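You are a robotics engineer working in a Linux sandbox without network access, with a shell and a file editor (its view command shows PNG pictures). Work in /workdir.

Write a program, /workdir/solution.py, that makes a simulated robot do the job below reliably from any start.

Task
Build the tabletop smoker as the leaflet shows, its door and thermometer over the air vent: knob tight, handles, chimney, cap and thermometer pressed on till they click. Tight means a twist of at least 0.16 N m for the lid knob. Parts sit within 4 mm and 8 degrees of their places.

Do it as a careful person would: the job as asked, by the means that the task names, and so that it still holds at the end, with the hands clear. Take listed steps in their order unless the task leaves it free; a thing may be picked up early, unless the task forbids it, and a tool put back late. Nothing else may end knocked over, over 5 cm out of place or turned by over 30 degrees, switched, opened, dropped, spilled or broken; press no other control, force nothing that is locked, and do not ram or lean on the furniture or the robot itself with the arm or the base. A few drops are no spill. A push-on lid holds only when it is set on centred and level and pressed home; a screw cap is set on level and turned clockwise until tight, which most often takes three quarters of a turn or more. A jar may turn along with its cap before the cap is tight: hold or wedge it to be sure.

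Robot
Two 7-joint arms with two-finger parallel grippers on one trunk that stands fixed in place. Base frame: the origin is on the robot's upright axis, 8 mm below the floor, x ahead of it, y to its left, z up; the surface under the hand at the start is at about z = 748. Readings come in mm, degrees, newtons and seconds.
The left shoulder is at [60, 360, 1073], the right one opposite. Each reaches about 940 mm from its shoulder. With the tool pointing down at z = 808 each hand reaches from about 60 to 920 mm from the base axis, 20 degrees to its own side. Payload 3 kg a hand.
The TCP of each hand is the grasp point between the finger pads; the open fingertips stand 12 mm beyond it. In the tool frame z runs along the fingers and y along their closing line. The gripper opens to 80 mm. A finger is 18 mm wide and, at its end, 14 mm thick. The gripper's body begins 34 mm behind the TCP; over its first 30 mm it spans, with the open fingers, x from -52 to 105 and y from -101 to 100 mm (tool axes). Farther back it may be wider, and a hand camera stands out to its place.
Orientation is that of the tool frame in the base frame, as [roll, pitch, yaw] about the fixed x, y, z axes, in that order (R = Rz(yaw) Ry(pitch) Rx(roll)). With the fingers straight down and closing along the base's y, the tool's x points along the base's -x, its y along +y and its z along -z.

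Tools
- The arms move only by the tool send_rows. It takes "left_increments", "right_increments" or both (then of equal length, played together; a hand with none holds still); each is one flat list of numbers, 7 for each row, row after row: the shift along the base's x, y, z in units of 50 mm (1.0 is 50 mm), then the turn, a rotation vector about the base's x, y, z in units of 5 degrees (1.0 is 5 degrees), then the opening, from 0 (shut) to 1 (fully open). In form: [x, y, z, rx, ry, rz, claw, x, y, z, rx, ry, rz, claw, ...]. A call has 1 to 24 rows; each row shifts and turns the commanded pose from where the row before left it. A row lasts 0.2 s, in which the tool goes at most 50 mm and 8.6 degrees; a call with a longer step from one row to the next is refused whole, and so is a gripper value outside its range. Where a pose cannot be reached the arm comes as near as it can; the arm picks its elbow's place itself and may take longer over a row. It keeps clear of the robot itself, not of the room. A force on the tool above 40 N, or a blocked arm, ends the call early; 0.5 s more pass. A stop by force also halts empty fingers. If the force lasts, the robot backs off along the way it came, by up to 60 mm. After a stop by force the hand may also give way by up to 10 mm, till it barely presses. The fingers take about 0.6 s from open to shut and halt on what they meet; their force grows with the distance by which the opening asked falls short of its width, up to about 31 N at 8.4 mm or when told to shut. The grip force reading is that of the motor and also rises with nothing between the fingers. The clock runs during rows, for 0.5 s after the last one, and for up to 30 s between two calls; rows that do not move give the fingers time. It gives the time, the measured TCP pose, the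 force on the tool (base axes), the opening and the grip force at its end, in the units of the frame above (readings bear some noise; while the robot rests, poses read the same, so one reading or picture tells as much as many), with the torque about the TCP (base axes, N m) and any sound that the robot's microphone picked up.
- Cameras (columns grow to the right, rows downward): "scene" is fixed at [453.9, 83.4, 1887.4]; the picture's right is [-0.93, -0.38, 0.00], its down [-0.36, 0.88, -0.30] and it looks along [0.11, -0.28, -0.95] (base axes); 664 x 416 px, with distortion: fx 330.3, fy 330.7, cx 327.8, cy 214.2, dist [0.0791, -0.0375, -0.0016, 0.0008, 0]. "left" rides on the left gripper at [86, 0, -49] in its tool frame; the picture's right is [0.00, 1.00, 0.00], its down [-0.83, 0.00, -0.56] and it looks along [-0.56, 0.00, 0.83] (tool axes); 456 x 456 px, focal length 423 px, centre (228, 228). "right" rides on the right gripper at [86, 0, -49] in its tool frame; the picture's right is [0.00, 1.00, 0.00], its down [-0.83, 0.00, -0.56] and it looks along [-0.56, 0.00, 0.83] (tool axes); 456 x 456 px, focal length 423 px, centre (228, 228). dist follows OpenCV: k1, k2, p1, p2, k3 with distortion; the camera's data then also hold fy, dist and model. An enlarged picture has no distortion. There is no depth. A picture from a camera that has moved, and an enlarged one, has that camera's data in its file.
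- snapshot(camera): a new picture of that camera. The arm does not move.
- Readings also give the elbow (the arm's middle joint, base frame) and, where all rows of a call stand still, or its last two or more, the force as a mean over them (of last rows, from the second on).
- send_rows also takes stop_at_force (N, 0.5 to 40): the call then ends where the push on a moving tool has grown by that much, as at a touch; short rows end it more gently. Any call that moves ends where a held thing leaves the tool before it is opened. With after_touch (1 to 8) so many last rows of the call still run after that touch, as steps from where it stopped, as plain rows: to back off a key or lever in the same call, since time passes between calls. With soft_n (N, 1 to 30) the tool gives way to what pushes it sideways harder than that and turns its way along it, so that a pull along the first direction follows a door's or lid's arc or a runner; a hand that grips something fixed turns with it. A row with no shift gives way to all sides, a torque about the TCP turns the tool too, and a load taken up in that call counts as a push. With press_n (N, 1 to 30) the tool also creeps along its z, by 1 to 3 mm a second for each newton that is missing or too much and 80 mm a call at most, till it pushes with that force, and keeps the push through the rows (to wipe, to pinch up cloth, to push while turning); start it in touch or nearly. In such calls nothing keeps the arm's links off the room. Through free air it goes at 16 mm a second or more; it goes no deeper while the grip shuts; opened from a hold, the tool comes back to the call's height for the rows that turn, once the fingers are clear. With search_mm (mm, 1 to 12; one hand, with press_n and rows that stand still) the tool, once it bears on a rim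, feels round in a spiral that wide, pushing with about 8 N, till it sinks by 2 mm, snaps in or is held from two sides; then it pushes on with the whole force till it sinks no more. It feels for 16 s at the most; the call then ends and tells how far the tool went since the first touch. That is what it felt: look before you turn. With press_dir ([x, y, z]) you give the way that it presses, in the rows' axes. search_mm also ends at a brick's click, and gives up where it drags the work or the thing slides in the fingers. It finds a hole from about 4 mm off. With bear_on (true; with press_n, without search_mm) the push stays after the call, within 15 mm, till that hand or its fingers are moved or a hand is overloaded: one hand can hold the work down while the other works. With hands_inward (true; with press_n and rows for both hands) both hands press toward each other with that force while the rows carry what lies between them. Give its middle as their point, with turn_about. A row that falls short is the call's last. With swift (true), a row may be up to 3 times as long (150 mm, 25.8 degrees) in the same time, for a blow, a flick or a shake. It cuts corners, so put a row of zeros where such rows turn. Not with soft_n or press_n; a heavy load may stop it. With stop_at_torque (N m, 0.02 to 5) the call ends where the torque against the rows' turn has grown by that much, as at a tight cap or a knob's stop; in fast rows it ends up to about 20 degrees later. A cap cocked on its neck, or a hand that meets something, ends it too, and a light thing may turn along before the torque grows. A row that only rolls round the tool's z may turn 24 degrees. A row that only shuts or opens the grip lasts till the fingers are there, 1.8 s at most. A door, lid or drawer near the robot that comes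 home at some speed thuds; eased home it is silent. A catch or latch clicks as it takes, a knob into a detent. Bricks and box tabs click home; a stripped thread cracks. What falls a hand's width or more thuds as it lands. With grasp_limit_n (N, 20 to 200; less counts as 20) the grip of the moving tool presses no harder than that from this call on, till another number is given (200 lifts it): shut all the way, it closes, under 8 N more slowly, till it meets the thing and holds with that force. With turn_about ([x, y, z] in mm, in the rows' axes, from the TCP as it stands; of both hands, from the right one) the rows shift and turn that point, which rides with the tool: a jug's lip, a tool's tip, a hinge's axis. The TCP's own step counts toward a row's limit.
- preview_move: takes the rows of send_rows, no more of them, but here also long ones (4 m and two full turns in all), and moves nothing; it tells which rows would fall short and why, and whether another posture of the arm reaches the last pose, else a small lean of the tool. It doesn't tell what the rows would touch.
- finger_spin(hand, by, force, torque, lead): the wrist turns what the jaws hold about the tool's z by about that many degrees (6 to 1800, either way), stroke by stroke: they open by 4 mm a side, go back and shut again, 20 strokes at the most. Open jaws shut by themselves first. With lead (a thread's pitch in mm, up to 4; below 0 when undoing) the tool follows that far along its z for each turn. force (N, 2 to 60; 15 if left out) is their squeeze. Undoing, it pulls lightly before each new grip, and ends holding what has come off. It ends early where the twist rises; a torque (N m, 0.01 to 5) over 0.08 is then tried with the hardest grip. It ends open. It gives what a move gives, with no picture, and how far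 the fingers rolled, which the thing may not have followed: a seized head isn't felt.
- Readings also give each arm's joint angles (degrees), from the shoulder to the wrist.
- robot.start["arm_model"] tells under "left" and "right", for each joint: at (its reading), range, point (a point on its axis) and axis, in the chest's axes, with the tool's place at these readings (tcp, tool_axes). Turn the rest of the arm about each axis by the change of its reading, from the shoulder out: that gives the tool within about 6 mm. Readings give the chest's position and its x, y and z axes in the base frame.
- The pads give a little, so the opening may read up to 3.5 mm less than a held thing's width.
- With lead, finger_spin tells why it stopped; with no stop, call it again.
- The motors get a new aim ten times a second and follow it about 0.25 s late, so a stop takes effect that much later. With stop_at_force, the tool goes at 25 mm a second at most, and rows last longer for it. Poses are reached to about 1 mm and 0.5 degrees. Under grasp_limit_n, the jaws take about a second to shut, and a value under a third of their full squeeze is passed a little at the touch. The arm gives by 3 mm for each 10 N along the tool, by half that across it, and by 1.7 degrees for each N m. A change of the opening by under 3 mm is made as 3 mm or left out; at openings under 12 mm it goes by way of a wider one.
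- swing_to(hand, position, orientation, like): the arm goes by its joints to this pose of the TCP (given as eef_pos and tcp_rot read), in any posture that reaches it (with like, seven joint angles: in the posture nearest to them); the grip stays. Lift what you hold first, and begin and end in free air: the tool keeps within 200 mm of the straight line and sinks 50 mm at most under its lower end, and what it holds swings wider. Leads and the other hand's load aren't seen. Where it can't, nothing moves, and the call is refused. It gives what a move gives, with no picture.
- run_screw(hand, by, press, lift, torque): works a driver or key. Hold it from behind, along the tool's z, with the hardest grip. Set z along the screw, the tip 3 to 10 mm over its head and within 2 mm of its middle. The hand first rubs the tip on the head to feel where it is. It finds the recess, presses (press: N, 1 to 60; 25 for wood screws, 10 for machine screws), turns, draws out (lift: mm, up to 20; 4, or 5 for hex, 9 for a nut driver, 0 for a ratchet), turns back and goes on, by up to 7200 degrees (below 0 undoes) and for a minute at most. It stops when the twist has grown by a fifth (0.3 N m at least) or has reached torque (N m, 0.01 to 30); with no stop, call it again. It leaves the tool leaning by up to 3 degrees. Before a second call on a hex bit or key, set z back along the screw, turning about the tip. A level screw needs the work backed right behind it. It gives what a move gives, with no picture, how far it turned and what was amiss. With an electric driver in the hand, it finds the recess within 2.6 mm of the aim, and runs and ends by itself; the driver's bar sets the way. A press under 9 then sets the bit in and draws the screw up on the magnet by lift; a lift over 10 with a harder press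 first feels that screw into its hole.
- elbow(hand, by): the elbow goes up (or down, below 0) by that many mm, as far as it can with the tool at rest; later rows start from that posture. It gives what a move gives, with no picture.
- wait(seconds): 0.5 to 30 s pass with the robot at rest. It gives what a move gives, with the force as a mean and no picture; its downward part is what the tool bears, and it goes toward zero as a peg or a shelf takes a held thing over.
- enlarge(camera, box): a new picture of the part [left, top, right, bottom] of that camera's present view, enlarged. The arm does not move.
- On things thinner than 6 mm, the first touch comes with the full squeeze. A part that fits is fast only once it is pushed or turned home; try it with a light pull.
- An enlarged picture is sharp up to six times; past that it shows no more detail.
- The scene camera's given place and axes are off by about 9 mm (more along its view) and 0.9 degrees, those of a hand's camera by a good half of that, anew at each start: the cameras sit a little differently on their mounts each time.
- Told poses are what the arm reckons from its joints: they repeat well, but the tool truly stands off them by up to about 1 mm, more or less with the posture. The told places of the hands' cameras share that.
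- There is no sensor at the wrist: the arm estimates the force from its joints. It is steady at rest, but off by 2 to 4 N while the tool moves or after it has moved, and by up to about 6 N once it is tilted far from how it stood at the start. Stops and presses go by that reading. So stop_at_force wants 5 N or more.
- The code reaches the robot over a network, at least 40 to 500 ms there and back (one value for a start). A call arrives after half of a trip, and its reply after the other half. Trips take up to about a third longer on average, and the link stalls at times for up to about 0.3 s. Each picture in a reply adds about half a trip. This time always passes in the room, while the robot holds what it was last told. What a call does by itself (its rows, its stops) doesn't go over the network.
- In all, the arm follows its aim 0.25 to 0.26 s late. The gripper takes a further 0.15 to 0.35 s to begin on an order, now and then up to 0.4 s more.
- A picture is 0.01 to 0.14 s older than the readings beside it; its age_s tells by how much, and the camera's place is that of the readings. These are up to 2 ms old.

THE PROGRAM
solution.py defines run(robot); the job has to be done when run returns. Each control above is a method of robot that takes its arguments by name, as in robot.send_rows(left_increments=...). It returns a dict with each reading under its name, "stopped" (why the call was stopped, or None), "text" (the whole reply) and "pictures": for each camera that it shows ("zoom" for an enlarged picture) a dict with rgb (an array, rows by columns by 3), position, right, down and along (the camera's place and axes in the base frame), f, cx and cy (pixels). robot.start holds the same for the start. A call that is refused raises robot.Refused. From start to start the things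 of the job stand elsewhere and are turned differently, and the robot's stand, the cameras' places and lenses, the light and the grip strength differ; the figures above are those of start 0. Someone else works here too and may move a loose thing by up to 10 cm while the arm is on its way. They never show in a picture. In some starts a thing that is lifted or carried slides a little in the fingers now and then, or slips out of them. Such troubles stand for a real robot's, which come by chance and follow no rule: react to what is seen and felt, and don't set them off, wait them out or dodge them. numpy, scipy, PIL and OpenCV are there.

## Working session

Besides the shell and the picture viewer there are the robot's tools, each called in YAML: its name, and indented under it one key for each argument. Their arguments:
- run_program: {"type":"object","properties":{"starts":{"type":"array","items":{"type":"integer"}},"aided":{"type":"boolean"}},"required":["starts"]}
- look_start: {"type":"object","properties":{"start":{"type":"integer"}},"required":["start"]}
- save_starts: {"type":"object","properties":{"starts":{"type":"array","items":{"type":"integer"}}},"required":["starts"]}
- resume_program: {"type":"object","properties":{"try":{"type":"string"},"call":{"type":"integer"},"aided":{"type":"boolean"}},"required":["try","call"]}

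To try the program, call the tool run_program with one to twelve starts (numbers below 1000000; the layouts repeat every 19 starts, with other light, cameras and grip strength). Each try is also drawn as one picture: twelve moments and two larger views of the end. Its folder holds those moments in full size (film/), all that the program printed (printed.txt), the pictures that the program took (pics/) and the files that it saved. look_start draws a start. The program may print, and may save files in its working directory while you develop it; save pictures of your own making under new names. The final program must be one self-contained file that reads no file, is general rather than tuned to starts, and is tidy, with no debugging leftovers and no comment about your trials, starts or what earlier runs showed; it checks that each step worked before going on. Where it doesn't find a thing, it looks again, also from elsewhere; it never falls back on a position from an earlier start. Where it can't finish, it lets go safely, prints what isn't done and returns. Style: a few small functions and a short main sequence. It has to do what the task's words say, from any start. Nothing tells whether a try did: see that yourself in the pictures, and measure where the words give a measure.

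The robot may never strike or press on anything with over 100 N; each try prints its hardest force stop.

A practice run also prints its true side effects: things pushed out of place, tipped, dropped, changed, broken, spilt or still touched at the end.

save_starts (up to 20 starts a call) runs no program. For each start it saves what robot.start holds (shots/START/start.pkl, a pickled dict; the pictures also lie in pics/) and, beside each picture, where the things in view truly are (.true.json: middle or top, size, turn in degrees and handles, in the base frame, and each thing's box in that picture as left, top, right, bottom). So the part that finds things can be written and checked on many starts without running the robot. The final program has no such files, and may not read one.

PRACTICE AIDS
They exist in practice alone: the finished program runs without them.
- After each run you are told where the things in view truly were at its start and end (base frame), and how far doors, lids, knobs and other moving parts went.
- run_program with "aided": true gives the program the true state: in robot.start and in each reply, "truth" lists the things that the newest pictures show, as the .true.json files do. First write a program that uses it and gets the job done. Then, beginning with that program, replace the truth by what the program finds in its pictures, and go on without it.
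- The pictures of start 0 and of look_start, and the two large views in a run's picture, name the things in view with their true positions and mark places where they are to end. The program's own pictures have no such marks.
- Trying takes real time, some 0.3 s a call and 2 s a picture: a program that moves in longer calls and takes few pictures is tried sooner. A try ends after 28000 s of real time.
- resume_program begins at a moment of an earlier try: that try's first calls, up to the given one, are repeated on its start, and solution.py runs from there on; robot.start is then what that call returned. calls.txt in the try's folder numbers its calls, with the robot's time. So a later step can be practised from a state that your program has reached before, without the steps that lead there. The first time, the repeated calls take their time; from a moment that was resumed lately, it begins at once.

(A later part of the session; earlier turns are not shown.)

```bash
cd /workdir && ls && wc -l src/*.py
```

```text
ba.py
cal.pkl
cal0.pkl
dev.py
lay.py
m0.pkl
mont.py
pics
ref.pkl
runs
sh.py
shots
solution.py
src
start0
t1.py
t2.py
t3.py
t4.py
tri.py
vt.py
w0.pkl
  198 src/a_geometry.py
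   67 src/b_shapes.py
  266 src/c_vision.py
  150 src/d_arm.py
   63 src/e_parts.py
  158 src/f_bench.py
  902 total
```

```bash
cd /workdir && cat src/a_geometry.py src/b_shapes.py
```

```text
"""Builds the tabletop smoker.

Every part is a wire model that is fitted to the edges in the hand cameras' pictures. The same
models give the clearances for grasps and paths. Units are mm, degrees and newtons. A part's frame
has its origin in the middle of its foot, x from its front to its back and z up.
"""
import contextlib
import copy
import functools
import itertools
from dataclasses import dataclass, replace

import cv2
import numpy as np
from numpy.linalg import inv, norm
from scipy.optimize import least_squares
from scipy.spatial.transform import Rotation


class Trouble(Exception):
    """A step did not work out."""


# ---------------------------------------------------------------- frames and solids

def frame(x=0, y=0, z=0, roll=0, pitch=0, yaw=0):
    pose = np.eye(4)
    pose[:3, :3] = Rotation.from_euler("xyz", [roll, pitch, yaw], degrees=True).as_matrix()
    pose[:3, 3] = x, y, z
    return pose


def apply(pose, points):
    return points @ pose[:3, :3].T + pose[:3, 3]


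def turn_of(pose):
    return Rotation.from_matrix(pose[:3, :3]).as_rotvec(degrees=True)


def yaw_of(pose):
    return np.degrees(np.arctan2(pose[1, 0] - pose[0, 1], pose[0, 0] + pose[1, 1]))


def wrap(angle, period=360):
    return (angle + period / 2) % period - period / 2


def line(start, end, spacing):
    """Rows of a point and the direction of the edge there."""
    span = np.subtract(end, start)
    count = max(1, round(norm(span) / spacing))
    points = start + np.outer((np.arange(count) + 0.5) / count, span)
    return np.c_[points, np.tile(span / norm(span), (count, 1))]


def circle(radius, z, spacing):
    angle = np.linspace(0, 2 * np.pi, max(4, round(2 * np.pi * radius / spacing)), endpoint=False)
    cos, sin = np.cos(angle), np.sin(angle)
    return np.c_[radius * cos, radius * sin, z + 0 * cos, -sin, cos, 0 * cos]


class Box:
    """A block between two bounds on each axis; a single number means as far to either side."""

    def __init__(self, *bounds, at=np.eye(4), drawn=True):
        self.low, self.high = np.transpose([(-b, b) if np.isscalar(b) else b for b in bounds]) * 1.0
        self.at, self.back, self.drawn = at, inv(at), drawn

    def edges(self, spacing, eye=None):
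        corners = np.array(list(itertools.product(*zip(self.low, self.high))))
        return np.vstack([line(a, b, spacing) for a, b in itertools.combinations(corners, 2)
                          if (a != b).sum() == 1])

    def distance(self, points):
        beyond = np.maximum(self.low - points, points - self.high)
        return norm(np.maximum(beyond, 0), axis=1) + np.minimum(beyond.max(1), 0)

    def hides(self, points, eye):
        bounds = np.array([self.low + SKIN, self.high - SKIN])[:, None]
        along = (bounds - points) / (eye - points + 1e-9)
        return np.maximum(along.min(0).max(1), 0) < np.minimum(along.max(0).min(1), 1)


class Tube:
    """A cone's frustum between two (radius, z) rims, hollow if its wall is thin."""

    def __init__(self, low, high, wall=np.inf, at=np.eye(4), drawn=True):
        self.rims, self.wall = np.array([low, high], float), wall
        self.slope = (high[0] - low[0]) / (high[1] - low[1])
        self.at, self.back, self.drawn = at, inv(at), drawn

    def outside(self, points):
        radius = np.interp(points[..., 2], self.rims[:, 1], self.rims[:, 0])
        return np.hypot(points[..., 0], points[..., 1]) - radius

    def edges(self, spacing, eye=None):
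        """The rims and, seen from an eye, the two outlines."""
        found = [circle(r - w, z, spacing) for r, z in self.rims for w in (0, self.wall) if r > w]
        if eye is not None:
            cosine = (self.rims[0, 0] + self.slope * (eye[2] - self.rims[0, 1])) / norm(eye[:2])
            for side in (-1, 1) if abs(cosine) < 1 else ():
                angle = np.arctan2(eye[1], eye[0]) + side * np.arccos(cosine)
                ends = [(r * np.cos(angle), r * np.sin(angle), z) for r, z in self.rims]
                found.append(line(*ends, spacing))
        return np.vstack(found)

    def distance(self, points):
        out = self.outside(points)
        across = np.maximum(out, -self.wall - out) / np.hypot(1, self.slope)
        along = np.maximum(self.rims[0, 1] - points[:, 2], points[:, 2] - self.rims[1, 1])
        return np.hypot(across.clip(0), along.clip(0)) + np.minimum(np.maximum(across, along), 0)

    def hides(self, points, eye):
        ray = eye - points + 1e-9
        ends = (self.rims[:, 1:] + [[SKIN], [-SKIN]] - points[:, 2]) / ray[:, 2]
        first, last = np.sort(ends, axis=0).clip(0, 1)
        speed = (ray[:, :2] ** 2).sum(1)
        nearest = -(points[:, :2] * ray[:, :2]).sum(1) / speed
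        miss = norm(points[:, :2] + nearest[:, None] * ray[:, :2], axis=1)
        flare = self.slope * ray[:, 2]
        deepest = nearest + flare * miss / np.sqrt(speed * np.maximum(speed - flare ** 2, 1e-9))
        out = self.outside(points + np.array([first, last, deepest.clip(first, last)])[..., None] * ray)
        return (first < last) & (out.min(0) < -SKIN) & (out.max(0) > SKIN - self.wall)


SKIN = 0.05  # an edge on a solid's surface is not hidden by so thin a layer of it


def lathe(*profile, **options):
    return [Tube(low, high, **options) for low, high in zip(profile, profile[1:]) if high[1] > low[1]]


class Shape:
    """Solids that make up a rigid thing."""

    def __init__(self, *solids):
        self.solids = solids
        self.wire = np.vstack([apply(s.at, s.edges(4)[:, :3]) for s in solids])
        self.bounds = Box(*zip(self.wire.min(0), self.wire.max(0)))
        self.middle = (self.bounds.low + self.bounds.high) / 2
        self.radius = norm(self.wire - self.middle, axis=1).max()

    @functools.cache
    def drawing(self, marks):
        """The same shape, drawn by the marks that tell its turn or else by its round rest."""
        solids = self.solids_at(np.eye(4))
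        for solid in solids:
            solid.drawn &= marks == (isinstance(solid, Box) or (solid.at != np.eye(4)).any())
        return Shape(*solids)

    def solids_at(self, pose):
        solids = [copy.copy(solid) for solid in self.solids]
        for solid in solids:
            solid.at, solid.back = pose @ solid.at, inv(pose @ solid.at)
        return solids


@dataclass(eq=False)
class Body:
    """A shape somewhere in the base frame."""
    shape: Shape
    pose: np.ndarray

    @property
    def middle(self):
        return apply(self.pose, self.shape.middle)

    def edges(self, spacing, eye):
        found = []
        for solid in (s for s in self.shape.solids if s.drawn):
            pose = self.pose @ solid.at
            edges = solid.edges(spacing, apply(inv(pose), eye))
            found.append(np.c_[apply(pose, edges[:, :3]), edges[:, 3:] @ pose[:3, :3].T])
        return np.vstack(found)

    def hides(self, points, eye):
        points, eye = apply(inv(self.pose), points), apply(inv(self.pose), eye)
        hidden = self.shape.bounds.hides(points, eye)
        if hidden.any():
            hidden[hidden] = np.any([s.hides(apply(s.back, points[hidden]), apply(s.back, eye))
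                                     for s in self.shape.solids], axis=0)
        return hidden

    def distance(self, other, limit):
        """How near the other body's edges come to this one, if nearer than the limit."""
        points = apply(inv(self.pose) @ other.pose, other.shape.wire)
        points = points[self.shape.bounds.distance(points) < limit]
        if not len(points):
            return limit
        return min(s.distance(apply(s.back, points)).min() for s in self.shape.solids)


def clearance(movers, obstacles, limit):
    for a, b in itertools.product(movers, obstacles):
        if norm(a.middle - b.middle) < a.shape.radius + b.shape.radius + limit:
            limit = min(limit, a.distance(b, limit), b.distance(a, limit))
    return limit


# ---------------------------------------------------------------- the parts' shapes

def around(*angles):
    return [frame(yaw=angle) for angle in angles]


BOWL = Shape(
    Tube((64, 37), (66, 40), drawn=False), *lathe((66, 40), (90, 65), (90, 100), wall=3),
    Tube((55, 40), (55, 48), wall=3),
    *(Tube((4, 0), (4, 0.3), at=at @ frame(-91, 0, 81, pitch=-90)) for at in around(-10.8, -3.6, 3.6, 10.8)),
    *(Box((-91.3, -90), 0.2, (68, 93), at=at) for at in around(-15.7, 15.7)),
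    *(Tube((4, 8), (4, 50), at=at @ frame(92, pitch=-18)) for at in around(0, 120, 240)))
BASKET = Shape(
    Tube((50, 0), (50, 42), wall=3), Tube((47, 0), (47, 22), wall=26, drawn=False),
    Tube((47, 0), (47, 3), drawn=False))
CHUNK = Shape(*lathe((18.3, 0), (18.3, 35.5), (17, 36)))
BARREL = Shape(
    Tube((90, 12), (90, 132), wall=3), Tube((85.5, 0), (85.5, 18), wall=3),
    *(Box((-103, -86), y, (22.5, 71)) for y in ((-34.4, -31.2), (31.2, 34.4))),
    Box((-103, -89), 31.2, (20, 24)),
    *(Box(*bounds, (93, 105.5), at=at) for at in around(0, 180) for bounds in (
        (15.7, (89, 110.5)), (15.7, (115.5, 118.7)))),
    *(Box((72, 87), 7, z, at=at) for at in around(*range(30, 360, 60)) for z in ((109, 112), (64, 67))))
DOOR = Shape(Box(1.5, 30, (0, 50)), Box(4, 11.5, (50, 67.5)))
HANDLE = Shape(Box(12, 2, (0, 13)), Box(34.2, 7.2, (13.8, 30.2)))
PAN = Shape(
    Tube((55, 0), (55, 3)), Tube((55, 3), (65, 29), wall=2), Tube((73.5, 29), (73.5, 31), wall=11),
    *lathe((4, 3), (4, 50), (9, 50), (9, 64)))
GRATE = Shape(
    Tube((83.6, 0.9), (83.6, 2.1), wall=2.4), Box(2, 17, (3, 26)),
    *(Tube((1.2, -half), (1.2, half), at=frame(x, 0, 1.5, roll=90))
      for x in 13.7 * np.arange(-5, 6) for half in [np.sqrt(81 ** 2 - x ** 2)]))
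LID = Shape(
    *lathe((85.5, 0), (85.5, 8), (91, 8), (91, 11), (90, 11), (86, 35), (68, 56), (3, 56), (3, 70)),
    Tube((10.5, 56), (10.5, 68), wall=2, at=frame(45)), Tube((9, 56), (9, 60), at=frame(45), drawn=False),
    Tube((7.7, 56), (7.7, 68), wall=3, at=frame(-46)), Tube((6, 56), (6, 60), at=frame(-46), drawn=False))
KNOB = Shape(*lathe((8, 0), (8, 15.5), (11, 15.5), (15, 20), (15, 30.5), (11, 34)))
CHIMNEY = Shape(Tube((13.7, 0), (13.7, 60), wall=1.8))
CAP = Shape(*lathe((10.5, 0), (10.5, 10.5), (19, 10.5), (19, 19.5), (2, 28)))
THERMOMETER = Shape(*lathe((0.8, 0), (2, 4), (2, 40), (18, 40), (18, 52)))
STAND = Shape(Box(35, 125, (0, 10)), Box(11, (95, 117), (10, 46)),
              *(Box(x, (-120, -54), (10, 22)) for x in ((-5.5, -2), (2, 5.5))))
REST = Shape(Box(40, 45, (0, 7)),
             *(Box(17, (y - 6, y + 6), (7, 20)) for y in (-25, 25)))
LEAFLET = Shape(Box(1, 210, (0, 297), at=frame(pitch=30)))
TABLE = Shape(Box((0, 1200), 1100, (-60, -0.5), drawn=False))


@functools.cache
def finger_shape(opening):
    """Both fingers in the tool's frame: pads, their carriers and the links to the gripper's body."""
    solids = []
    for at in (np.diag([1, side, 1, 1]) @ frame(y=opening / 2) for side in (1, -1)):
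        solids += [Box((8.8, 9), y, (-6, 9.6), at=at) for y in ((0, 9.4), (9.4, 14.3))]
        solids += [Box(8.9, (0, 14.3), (-6, 9.5), at=at, drawn=False), Box(5.5, (0, 14.3), (9, 12), at=at, drawn=False),
                   Box(8.9, (-6, 0), (-20, 0), at=at @ frame(0, 14.3, -6, roll=34), drawn=False),
                   Box(11, (12, 26), (-34, -23), at=at, drawn=False)]
    return Shape(*solids)


WRIST = Shape(
    Box(15, 102, (-50, -34)), Box(23, 102, (-100, -50)), Box((-52, -33), 16, (-82, -43)),
    Box((70, 110), 18, (-80, -36)), Box((20, 80), 8, (-100, -58)), Tube((50, -260), (50, -100)),
    Box(75, 75, (-150, -115)))
FOREARM = Shape(Tube((70, -150), (70, 300), at=frame(pitch=-90)))
```

```bash
cd /workdir && cat src/c_vision.py
```

```text
# ---------------------------------------------------------------- seeing

def camera_pose(picture):
    pose = frame(*picture["position"])
    pose[:3, :3] = Rotation.from_matrix(np.transpose([picture[k] for k in ("right", "down", "along")])).as_matrix()
    return pose


class Shot:
    """A hand camera's picture, kept as its edges."""

    def __init__(self, picture, lens, opening):
        self.lens, self.focal = lens, picture["f"]
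        self.centre = np.array([picture["cx"], picture["cy"]]) - 0.5
        self.told = camera_pose(picture)
        self.fingers = Body(finger_shape(round(opening, 1)), self.told @ inv(lens.mount))
        self.rgb = np.ascontiguousarray(picture["rgb"], np.uint8)
        self.size = np.array(self.rgb.shape[1::-1])
        smooth = cv2.GaussianBlur(np.float32(self.rgb), (0, 0), 0.8)
        light = np.sqrt(cv2.GaussianBlur(smooth, (0, 0), 6) + 10)
        dx, dy = cv2.Scharr(smooth, -1, 1, 0) / light, cv2.Scharr(smooth, -1, 0, 1) / light
        self.tensor = np.dstack([(dx * dx).sum(2), (dx * dy).sum(2), (dy * dy).sum(2)])
        self.tensor /= np.median(self.tensor[..., 0] + self.tensor[..., 2]) + 1e-6
        self.maps = {}

    @property
    def pose(self):
        return self.told @ self.lens.error

    def project(self, points):
        local = apply(inv(self.pose), points)
        return local[..., :2] / np.maximum(local[..., 2:], 1) * self.focal + self.centre

    def shows(self, pixels, margin=3):
        return ((pixels > margin) & (pixels < self.size - 1 - margin)).all(-1)

    def outline(self, body, others=()):
        """The body's edge points in view, and their normals in the picture."""
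        eye = self.pose[:3, 3]
        pixel = norm(body.middle - eye) / self.focal
        if not self.shows(self.project(body.middle), -1.5 * body.shape.radius / pixel):
            return np.zeros((0, 3)), np.zeros((0, 2))
        edges = body.edges(max(3 * pixel, body.shape.radius / 50), eye)
        edges = edges[self.shows(self.project(edges[:, :3]))]
        for blocker in {body, self.fingers, *others}:
            edges = edges[~blocker.hides(edges[:, :3], eye)]
        pixels = self.project(edges[:, :3])
        along = self.project(edges[:, :3] + 0.1 * edges[:, 3:]) - pixels
        normals = along[:, ::-1] * [1, -1] / (norm(along, axis=1, keepdims=True) + 1e-9)
        apart = np.unique(np.round(pixels / 1.5) @ [1, 4096], return_index=True)[1]
        return edges[apart, :3], normals[apart]

    def nearest_edges(self, points, normals, reach):
        """Where the picture has an edge across each normal, within so many pixels, and how clear it is."""
        steps = np.arange(-reach - 1, reach + 1.1, 0.5)
        pixels = self.project(points)
        probes = np.float32(pixels[:, None] + steps[:, None] * normals[:, None])
        slope, clear = edge_strength(cv2.remap(self.tensor, probes, None, cv2.INTER_CUBIC), normals[:, None])
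        before, here, after = slope[:, :-2], slope[:, 1:-1], slope[:, 2:]
        clear = clear[:, 1:-1] * ((here >= before) & (here > after))
        offset = steps[1:-1] + 0.25 * (after - before) / np.maximum(2 * here - before - after, 1e-6)
        best = np.arange(len(points)), (clear * np.exp(-(steps[1:-1] / reach) ** 2)).argmax(1)
        return pixels + offset[best].clip(-reach - 1, reach + 1)[:, None] * normals, clear[best]

    def edge_maps(self, blur):
        """For 12 directions: how much better than its surroundings a pixel fits an edge near by."""
        if blur not in self.maps:
            disc = cv2.getStructuringElement(cv2.MORPH_ELLIPSE, (2 * blur + 1,) * 2)
            maps = []
            for angle in np.arange(12) * np.pi / 12:
                near = cv2.dilate(edge_strength(self.tensor, np.float32([np.cos(angle), np.sin(angle)]))[1], disc)
                maps.append(cv2.GaussianBlur(near, (0, 0), 0.3 + blur / 2) - cv2.blur(near, (41, 41)))
            self.maps[blur] = np.pad(np.float16(maps), ((0, 0), (1, 1), (1, 1)))
        return self.maps[blur]


def edge_strength(tensor, normal):
    """The slope across an edge with this normal, and from 0 to 1 how clearly there is one."""
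    x, y = normal[..., 0], normal[..., 1]
    across = tensor[..., 0] * x * x + 2 * tensor[..., 1] * x * y + tensor[..., 2] * y * y
    along = tensor[..., 0] + tensor[..., 2] - across
    clear = (across - 4 * along).clip(0)
    return np.sqrt(across.clip(0)), clear / (clear + 6)


@dataclass
class Lens:
    """A camera's told place on its tool, and how it truly sits off that."""
    mount: np.ndarray
    error: np.ndarray


def grid(step, *spans):
    """Shifts that fill a box about zero."""
    axes = [step * np.arange(-(span // step), span // step + 1) for span in (*spans, 0)[:3]]
    return np.stack(np.meshgrid(*axes), -1).reshape(-1, 3)


def scan(body, shots, shifts, others=(), blur=1, count=150):
    """Tries the body at these shifts from its pose. Gives the best score and the body there."""
    total, seen = np.zeros(len(shifts)), count / 3
    for shot in shots:
        points, normals = shot.outline(body, others)
        some = np.random.default_rng(0).permutation(len(points))[:count]
        direction = np.round(np.arctan2(normals[some, 1], normals[some, 0]) * 12 / np.pi).astype(int) % 12
        x, y, z = (np.float32(apply(inv(shot.pose), points[some]).T[:, None])
                   + np.float32(shifts @ shot.pose[:3, :3]).T[..., None])
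        column, row = (np.int32(v * shot.focal / z + middle + 1.5).clip(0, size + 1)
                       for v, middle, size in zip((x, y), np.float32(shot.centre), shot.size))
        total += shot.edge_maps(blur)[direction, row, column].sum(1, dtype=np.float32)
        seen += len(some)
    return total.max() / seen, Body(body.shape, frame(*shifts[total.argmax()]) @ body.pose)


def ranked(scored):
    return sorted(scored, key=lambda entry: -entry[0])


def score(body, shots, others=()):
    return scan(body, shots, np.zeros((1, 3)), others, count=300)[0]


def turned_to_fit(body, shots, others=(), span=180):
    """The round body, turned about its axis to where its marks fit best."""
    marks = (Body(body.shape.drawing(True), body.pose @ turn) for turn in around(*range(-span, span, 2)))
    return Body(body.shape, max(marks, key=lambda turned: score(turned, shots, others)).pose)


def brownness(body, shots):
    """The share of the body's picture that is about as brown as the table."""
    brown = [False]
    for shot in shots:
        pixels = shot.project(body.middle + 0.7 * (apply(body.pose, body.shape.wire) - body.middle))
        column, row = np.int32(pixels[shot.shows(pixels)]).T
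        red, _, blue = shot.rgb[row, column].T + 5.0
        brown.extend(red > 1.35 * blue)
    return np.mean(brown)


def search(shape, poses, span, shots, others=()):
    """Looks for the shape within a span of each pose. Gives scores and bodies, the best first."""
    rough = ranked(scan(Body(shape, pose), shots, grid(4, span, span), others, blur=3, count=90) for pose in poses)
    found = [scan(body, shots, grid(1, 6, 6), others)[1] for _, body in rough[:12]]
    for body in found:
        fit(body, shots, STANDING, others, about=frame(*body.pose[:3, 3]))
    return ranked((score(body, shots, others), body) for body in found)


STANDING = [3, 3, 0.3, 0.1, 0.1, 8]  # the slack of a thing that stands at a known height


def adjust(sightings, place, slack, reaches=(4, 2, 1.5)):
    """Finds the numbers for place() that lay each (shot, body, others) on the picture's edges.

    slack tells how far each number is expected to lie from zero.
    """
    slack = np.asarray(slack, float)
    amounts = np.zeros(len(slack))

    def misses(trial):
        place(trial * slack)
        rows = [np.tanh(((shot.project(apply(body.pose, points)) - found) * normals).sum(1) / reach * 2) * weight
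                for shot, body, points, normals, found, weight in matches]
        return np.concatenate([trial, *rows])

    for reach in reaches:
        matches = []
        for shot, body, others in sightings:
            points, normals = shot.outline(body, others)
            if len(points):
                found, clear = shot.nearest_edges(points, normals, reach)
                weight = clear * min(1, np.sqrt(200 / len(points)))
                matches.append((shot, body, apply(inv(body.pose), points), normals, found, weight))
        amounts = least_squares(misses, amounts, max_nfev=8, x_scale="jac").x
        place(amounts * slack)
    return amounts * slack


def fit(body, shots, slack, others=(), about=None, **options):
    """Moves the body onto its edges, by shifts and turns in the frame 'about' (its own by default)."""
    about = body.pose if about is None else about
    offset = inv(about) @ body.pose

    def place(amounts):
        body.pose = about @ frame(*amounts) @ offset

    return adjust([(shot, body, others) for shot in shots], place, slack, **options)


def crossing(first, second, pixels):
    """Where the rays through paired pixels of two shots meet, and by how much they miss."""
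    a, b = (np.c_[(p - shot.centre) / shot.focal, np.ones(len(p))] @ shot.pose[:3, :3].T
            for shot, p in zip((first, second), pixels))
    base, across = second.pose[:3, 3] - first.pose[:3, 3], np.cross(a, b)
    depth = (np.cross(base, b) * across).sum(1) / (across ** 2).sum(1)
    return first.pose[:3, 3] + depth[:, None] * a, across @ base / norm(across, axis=1)


def common_spots(shots, table):
    """Pairs of shots with the pixels of spots on or over the table that both show."""
    sift = cv2.SIFT_create(1500, contrastThreshold=0.01, enable_precise_upscale=True)
    spots, pairs = {}, []
    for shot in shots:
        grey = np.uint8(16 * np.sqrt(np.float32(cv2.cvtColor(shot.rgb, cv2.COLOR_RGB2GRAY))))
        keys, looks = sift.detectAndCompute(grey, None)
        if len(keys) > 1:
            spots[shot] = np.array([key.pt for key in keys]), np.sqrt(looks / looks.sum(1, keepdims=True))
    for a, b in itertools.combinations(spots, 2):
        twins = np.array([(best.queryIdx, best.trainIdx)
                          for best, second in cv2.BFMatcher().knnMatch(spots[a][1], spots[b][1], k=2)
                          if best.distance < 0.75 * second.distance], int).reshape(-1, 2)
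        pixels = np.array([spots[a][0][twins[:, 0]], spots[b][0][twins[:, 1]]])
        points, miss = crossing(a, b, pixels)
        good = (abs(miss) < 35) & (abs(points[:, 2] - table - 40) < 100)
        if good.sum() >= 6:
            pairs.append((a, b, pixels[:, good]))
    return pairs


def centre_on_fingers(shots):
    """Shifts the lens of these shots to the place from which the fingers look as they do."""
    shifts = []
    for shot in shots:
        seen = scan(shot.fingers, [shot], grid(0.8, 18, 18, 18), blur=2)[1]
        shifts.append((shot.fingers.middle - seen.middle) @ shot.pose[:3, :3])
    shots[0].lens.error = frame(*np.median(shifts, axis=0))


def align_lenses(shots, lenses, table):
    """Corrects the lenses till the shots agree with each other. Gives the table's height."""
    for lens in lenses:
        centre_on_fingers([shot for shot in shots if shot.lens is lens])
    pairs, rough = common_spots(shots, table), [lens.error for lens in lenses]

    def misses(amounts):
        for lens, error, own in zip(lenses, rough, amounts.reshape(-1, 6)):
            lens.error = error @ frame(*own * LENS_SLACK)
        return np.concatenate([amounts] + [miss * min(1, np.sqrt(30 / len(miss)))
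                                               for miss in (crossing(*pair)[1] for pair in pairs)])

    amounts = np.zeros(6 * len(lenses))
    for scale in (8, 2, 0.7):
        amounts = least_squares(misses, amounts, loss="cauchy", f_scale=scale).x
    misses(amounts)
    points, miss = (np.concatenate(part) for part in zip(*(crossing(*pair) for pair in pairs)))
    heights = points[(abs(miss) < 1.5) & (abs(points[:, 2] - table) < 35), 2]
    return heights[np.exp(-((heights - heights[:, None]) / 2) ** 2).sum(1).argmax()]


LENS_SLACK = np.array([0.7, 0.7, 0.7, 0.6, 0.6, 0.6])


def fit_lenses(shots, lenses, bodies, table):
    """Fits the lenses, the table's height and the bodies' places together. Gives the height."""
    errors, poses = [lens.error for lens in lenses], [body.pose for body in bodies]

    def place(amounts):
        for lens, error, own in zip(lenses, errors, amounts[1:13].reshape(-1, 6)):
            lens.error = error @ frame(*own)
        for body, pose, (x, y, yaw) in zip(bodies, poses, amounts[13:].reshape(-1, 3)):
            body.pose = pose @ frame(x, y, amounts[0], yaw=yaw)

    sightings = [(shot, body, bodies) for shot in shots for body in (shot.fingers, *bodies)]
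    return table + adjust(sightings, place, [5] + [2, 2, 2, 0.3, 0.3, 0.3] * 2 + [3, 3, 3] * len(bodies), (4, 3, 2, 1.5))[0]
```

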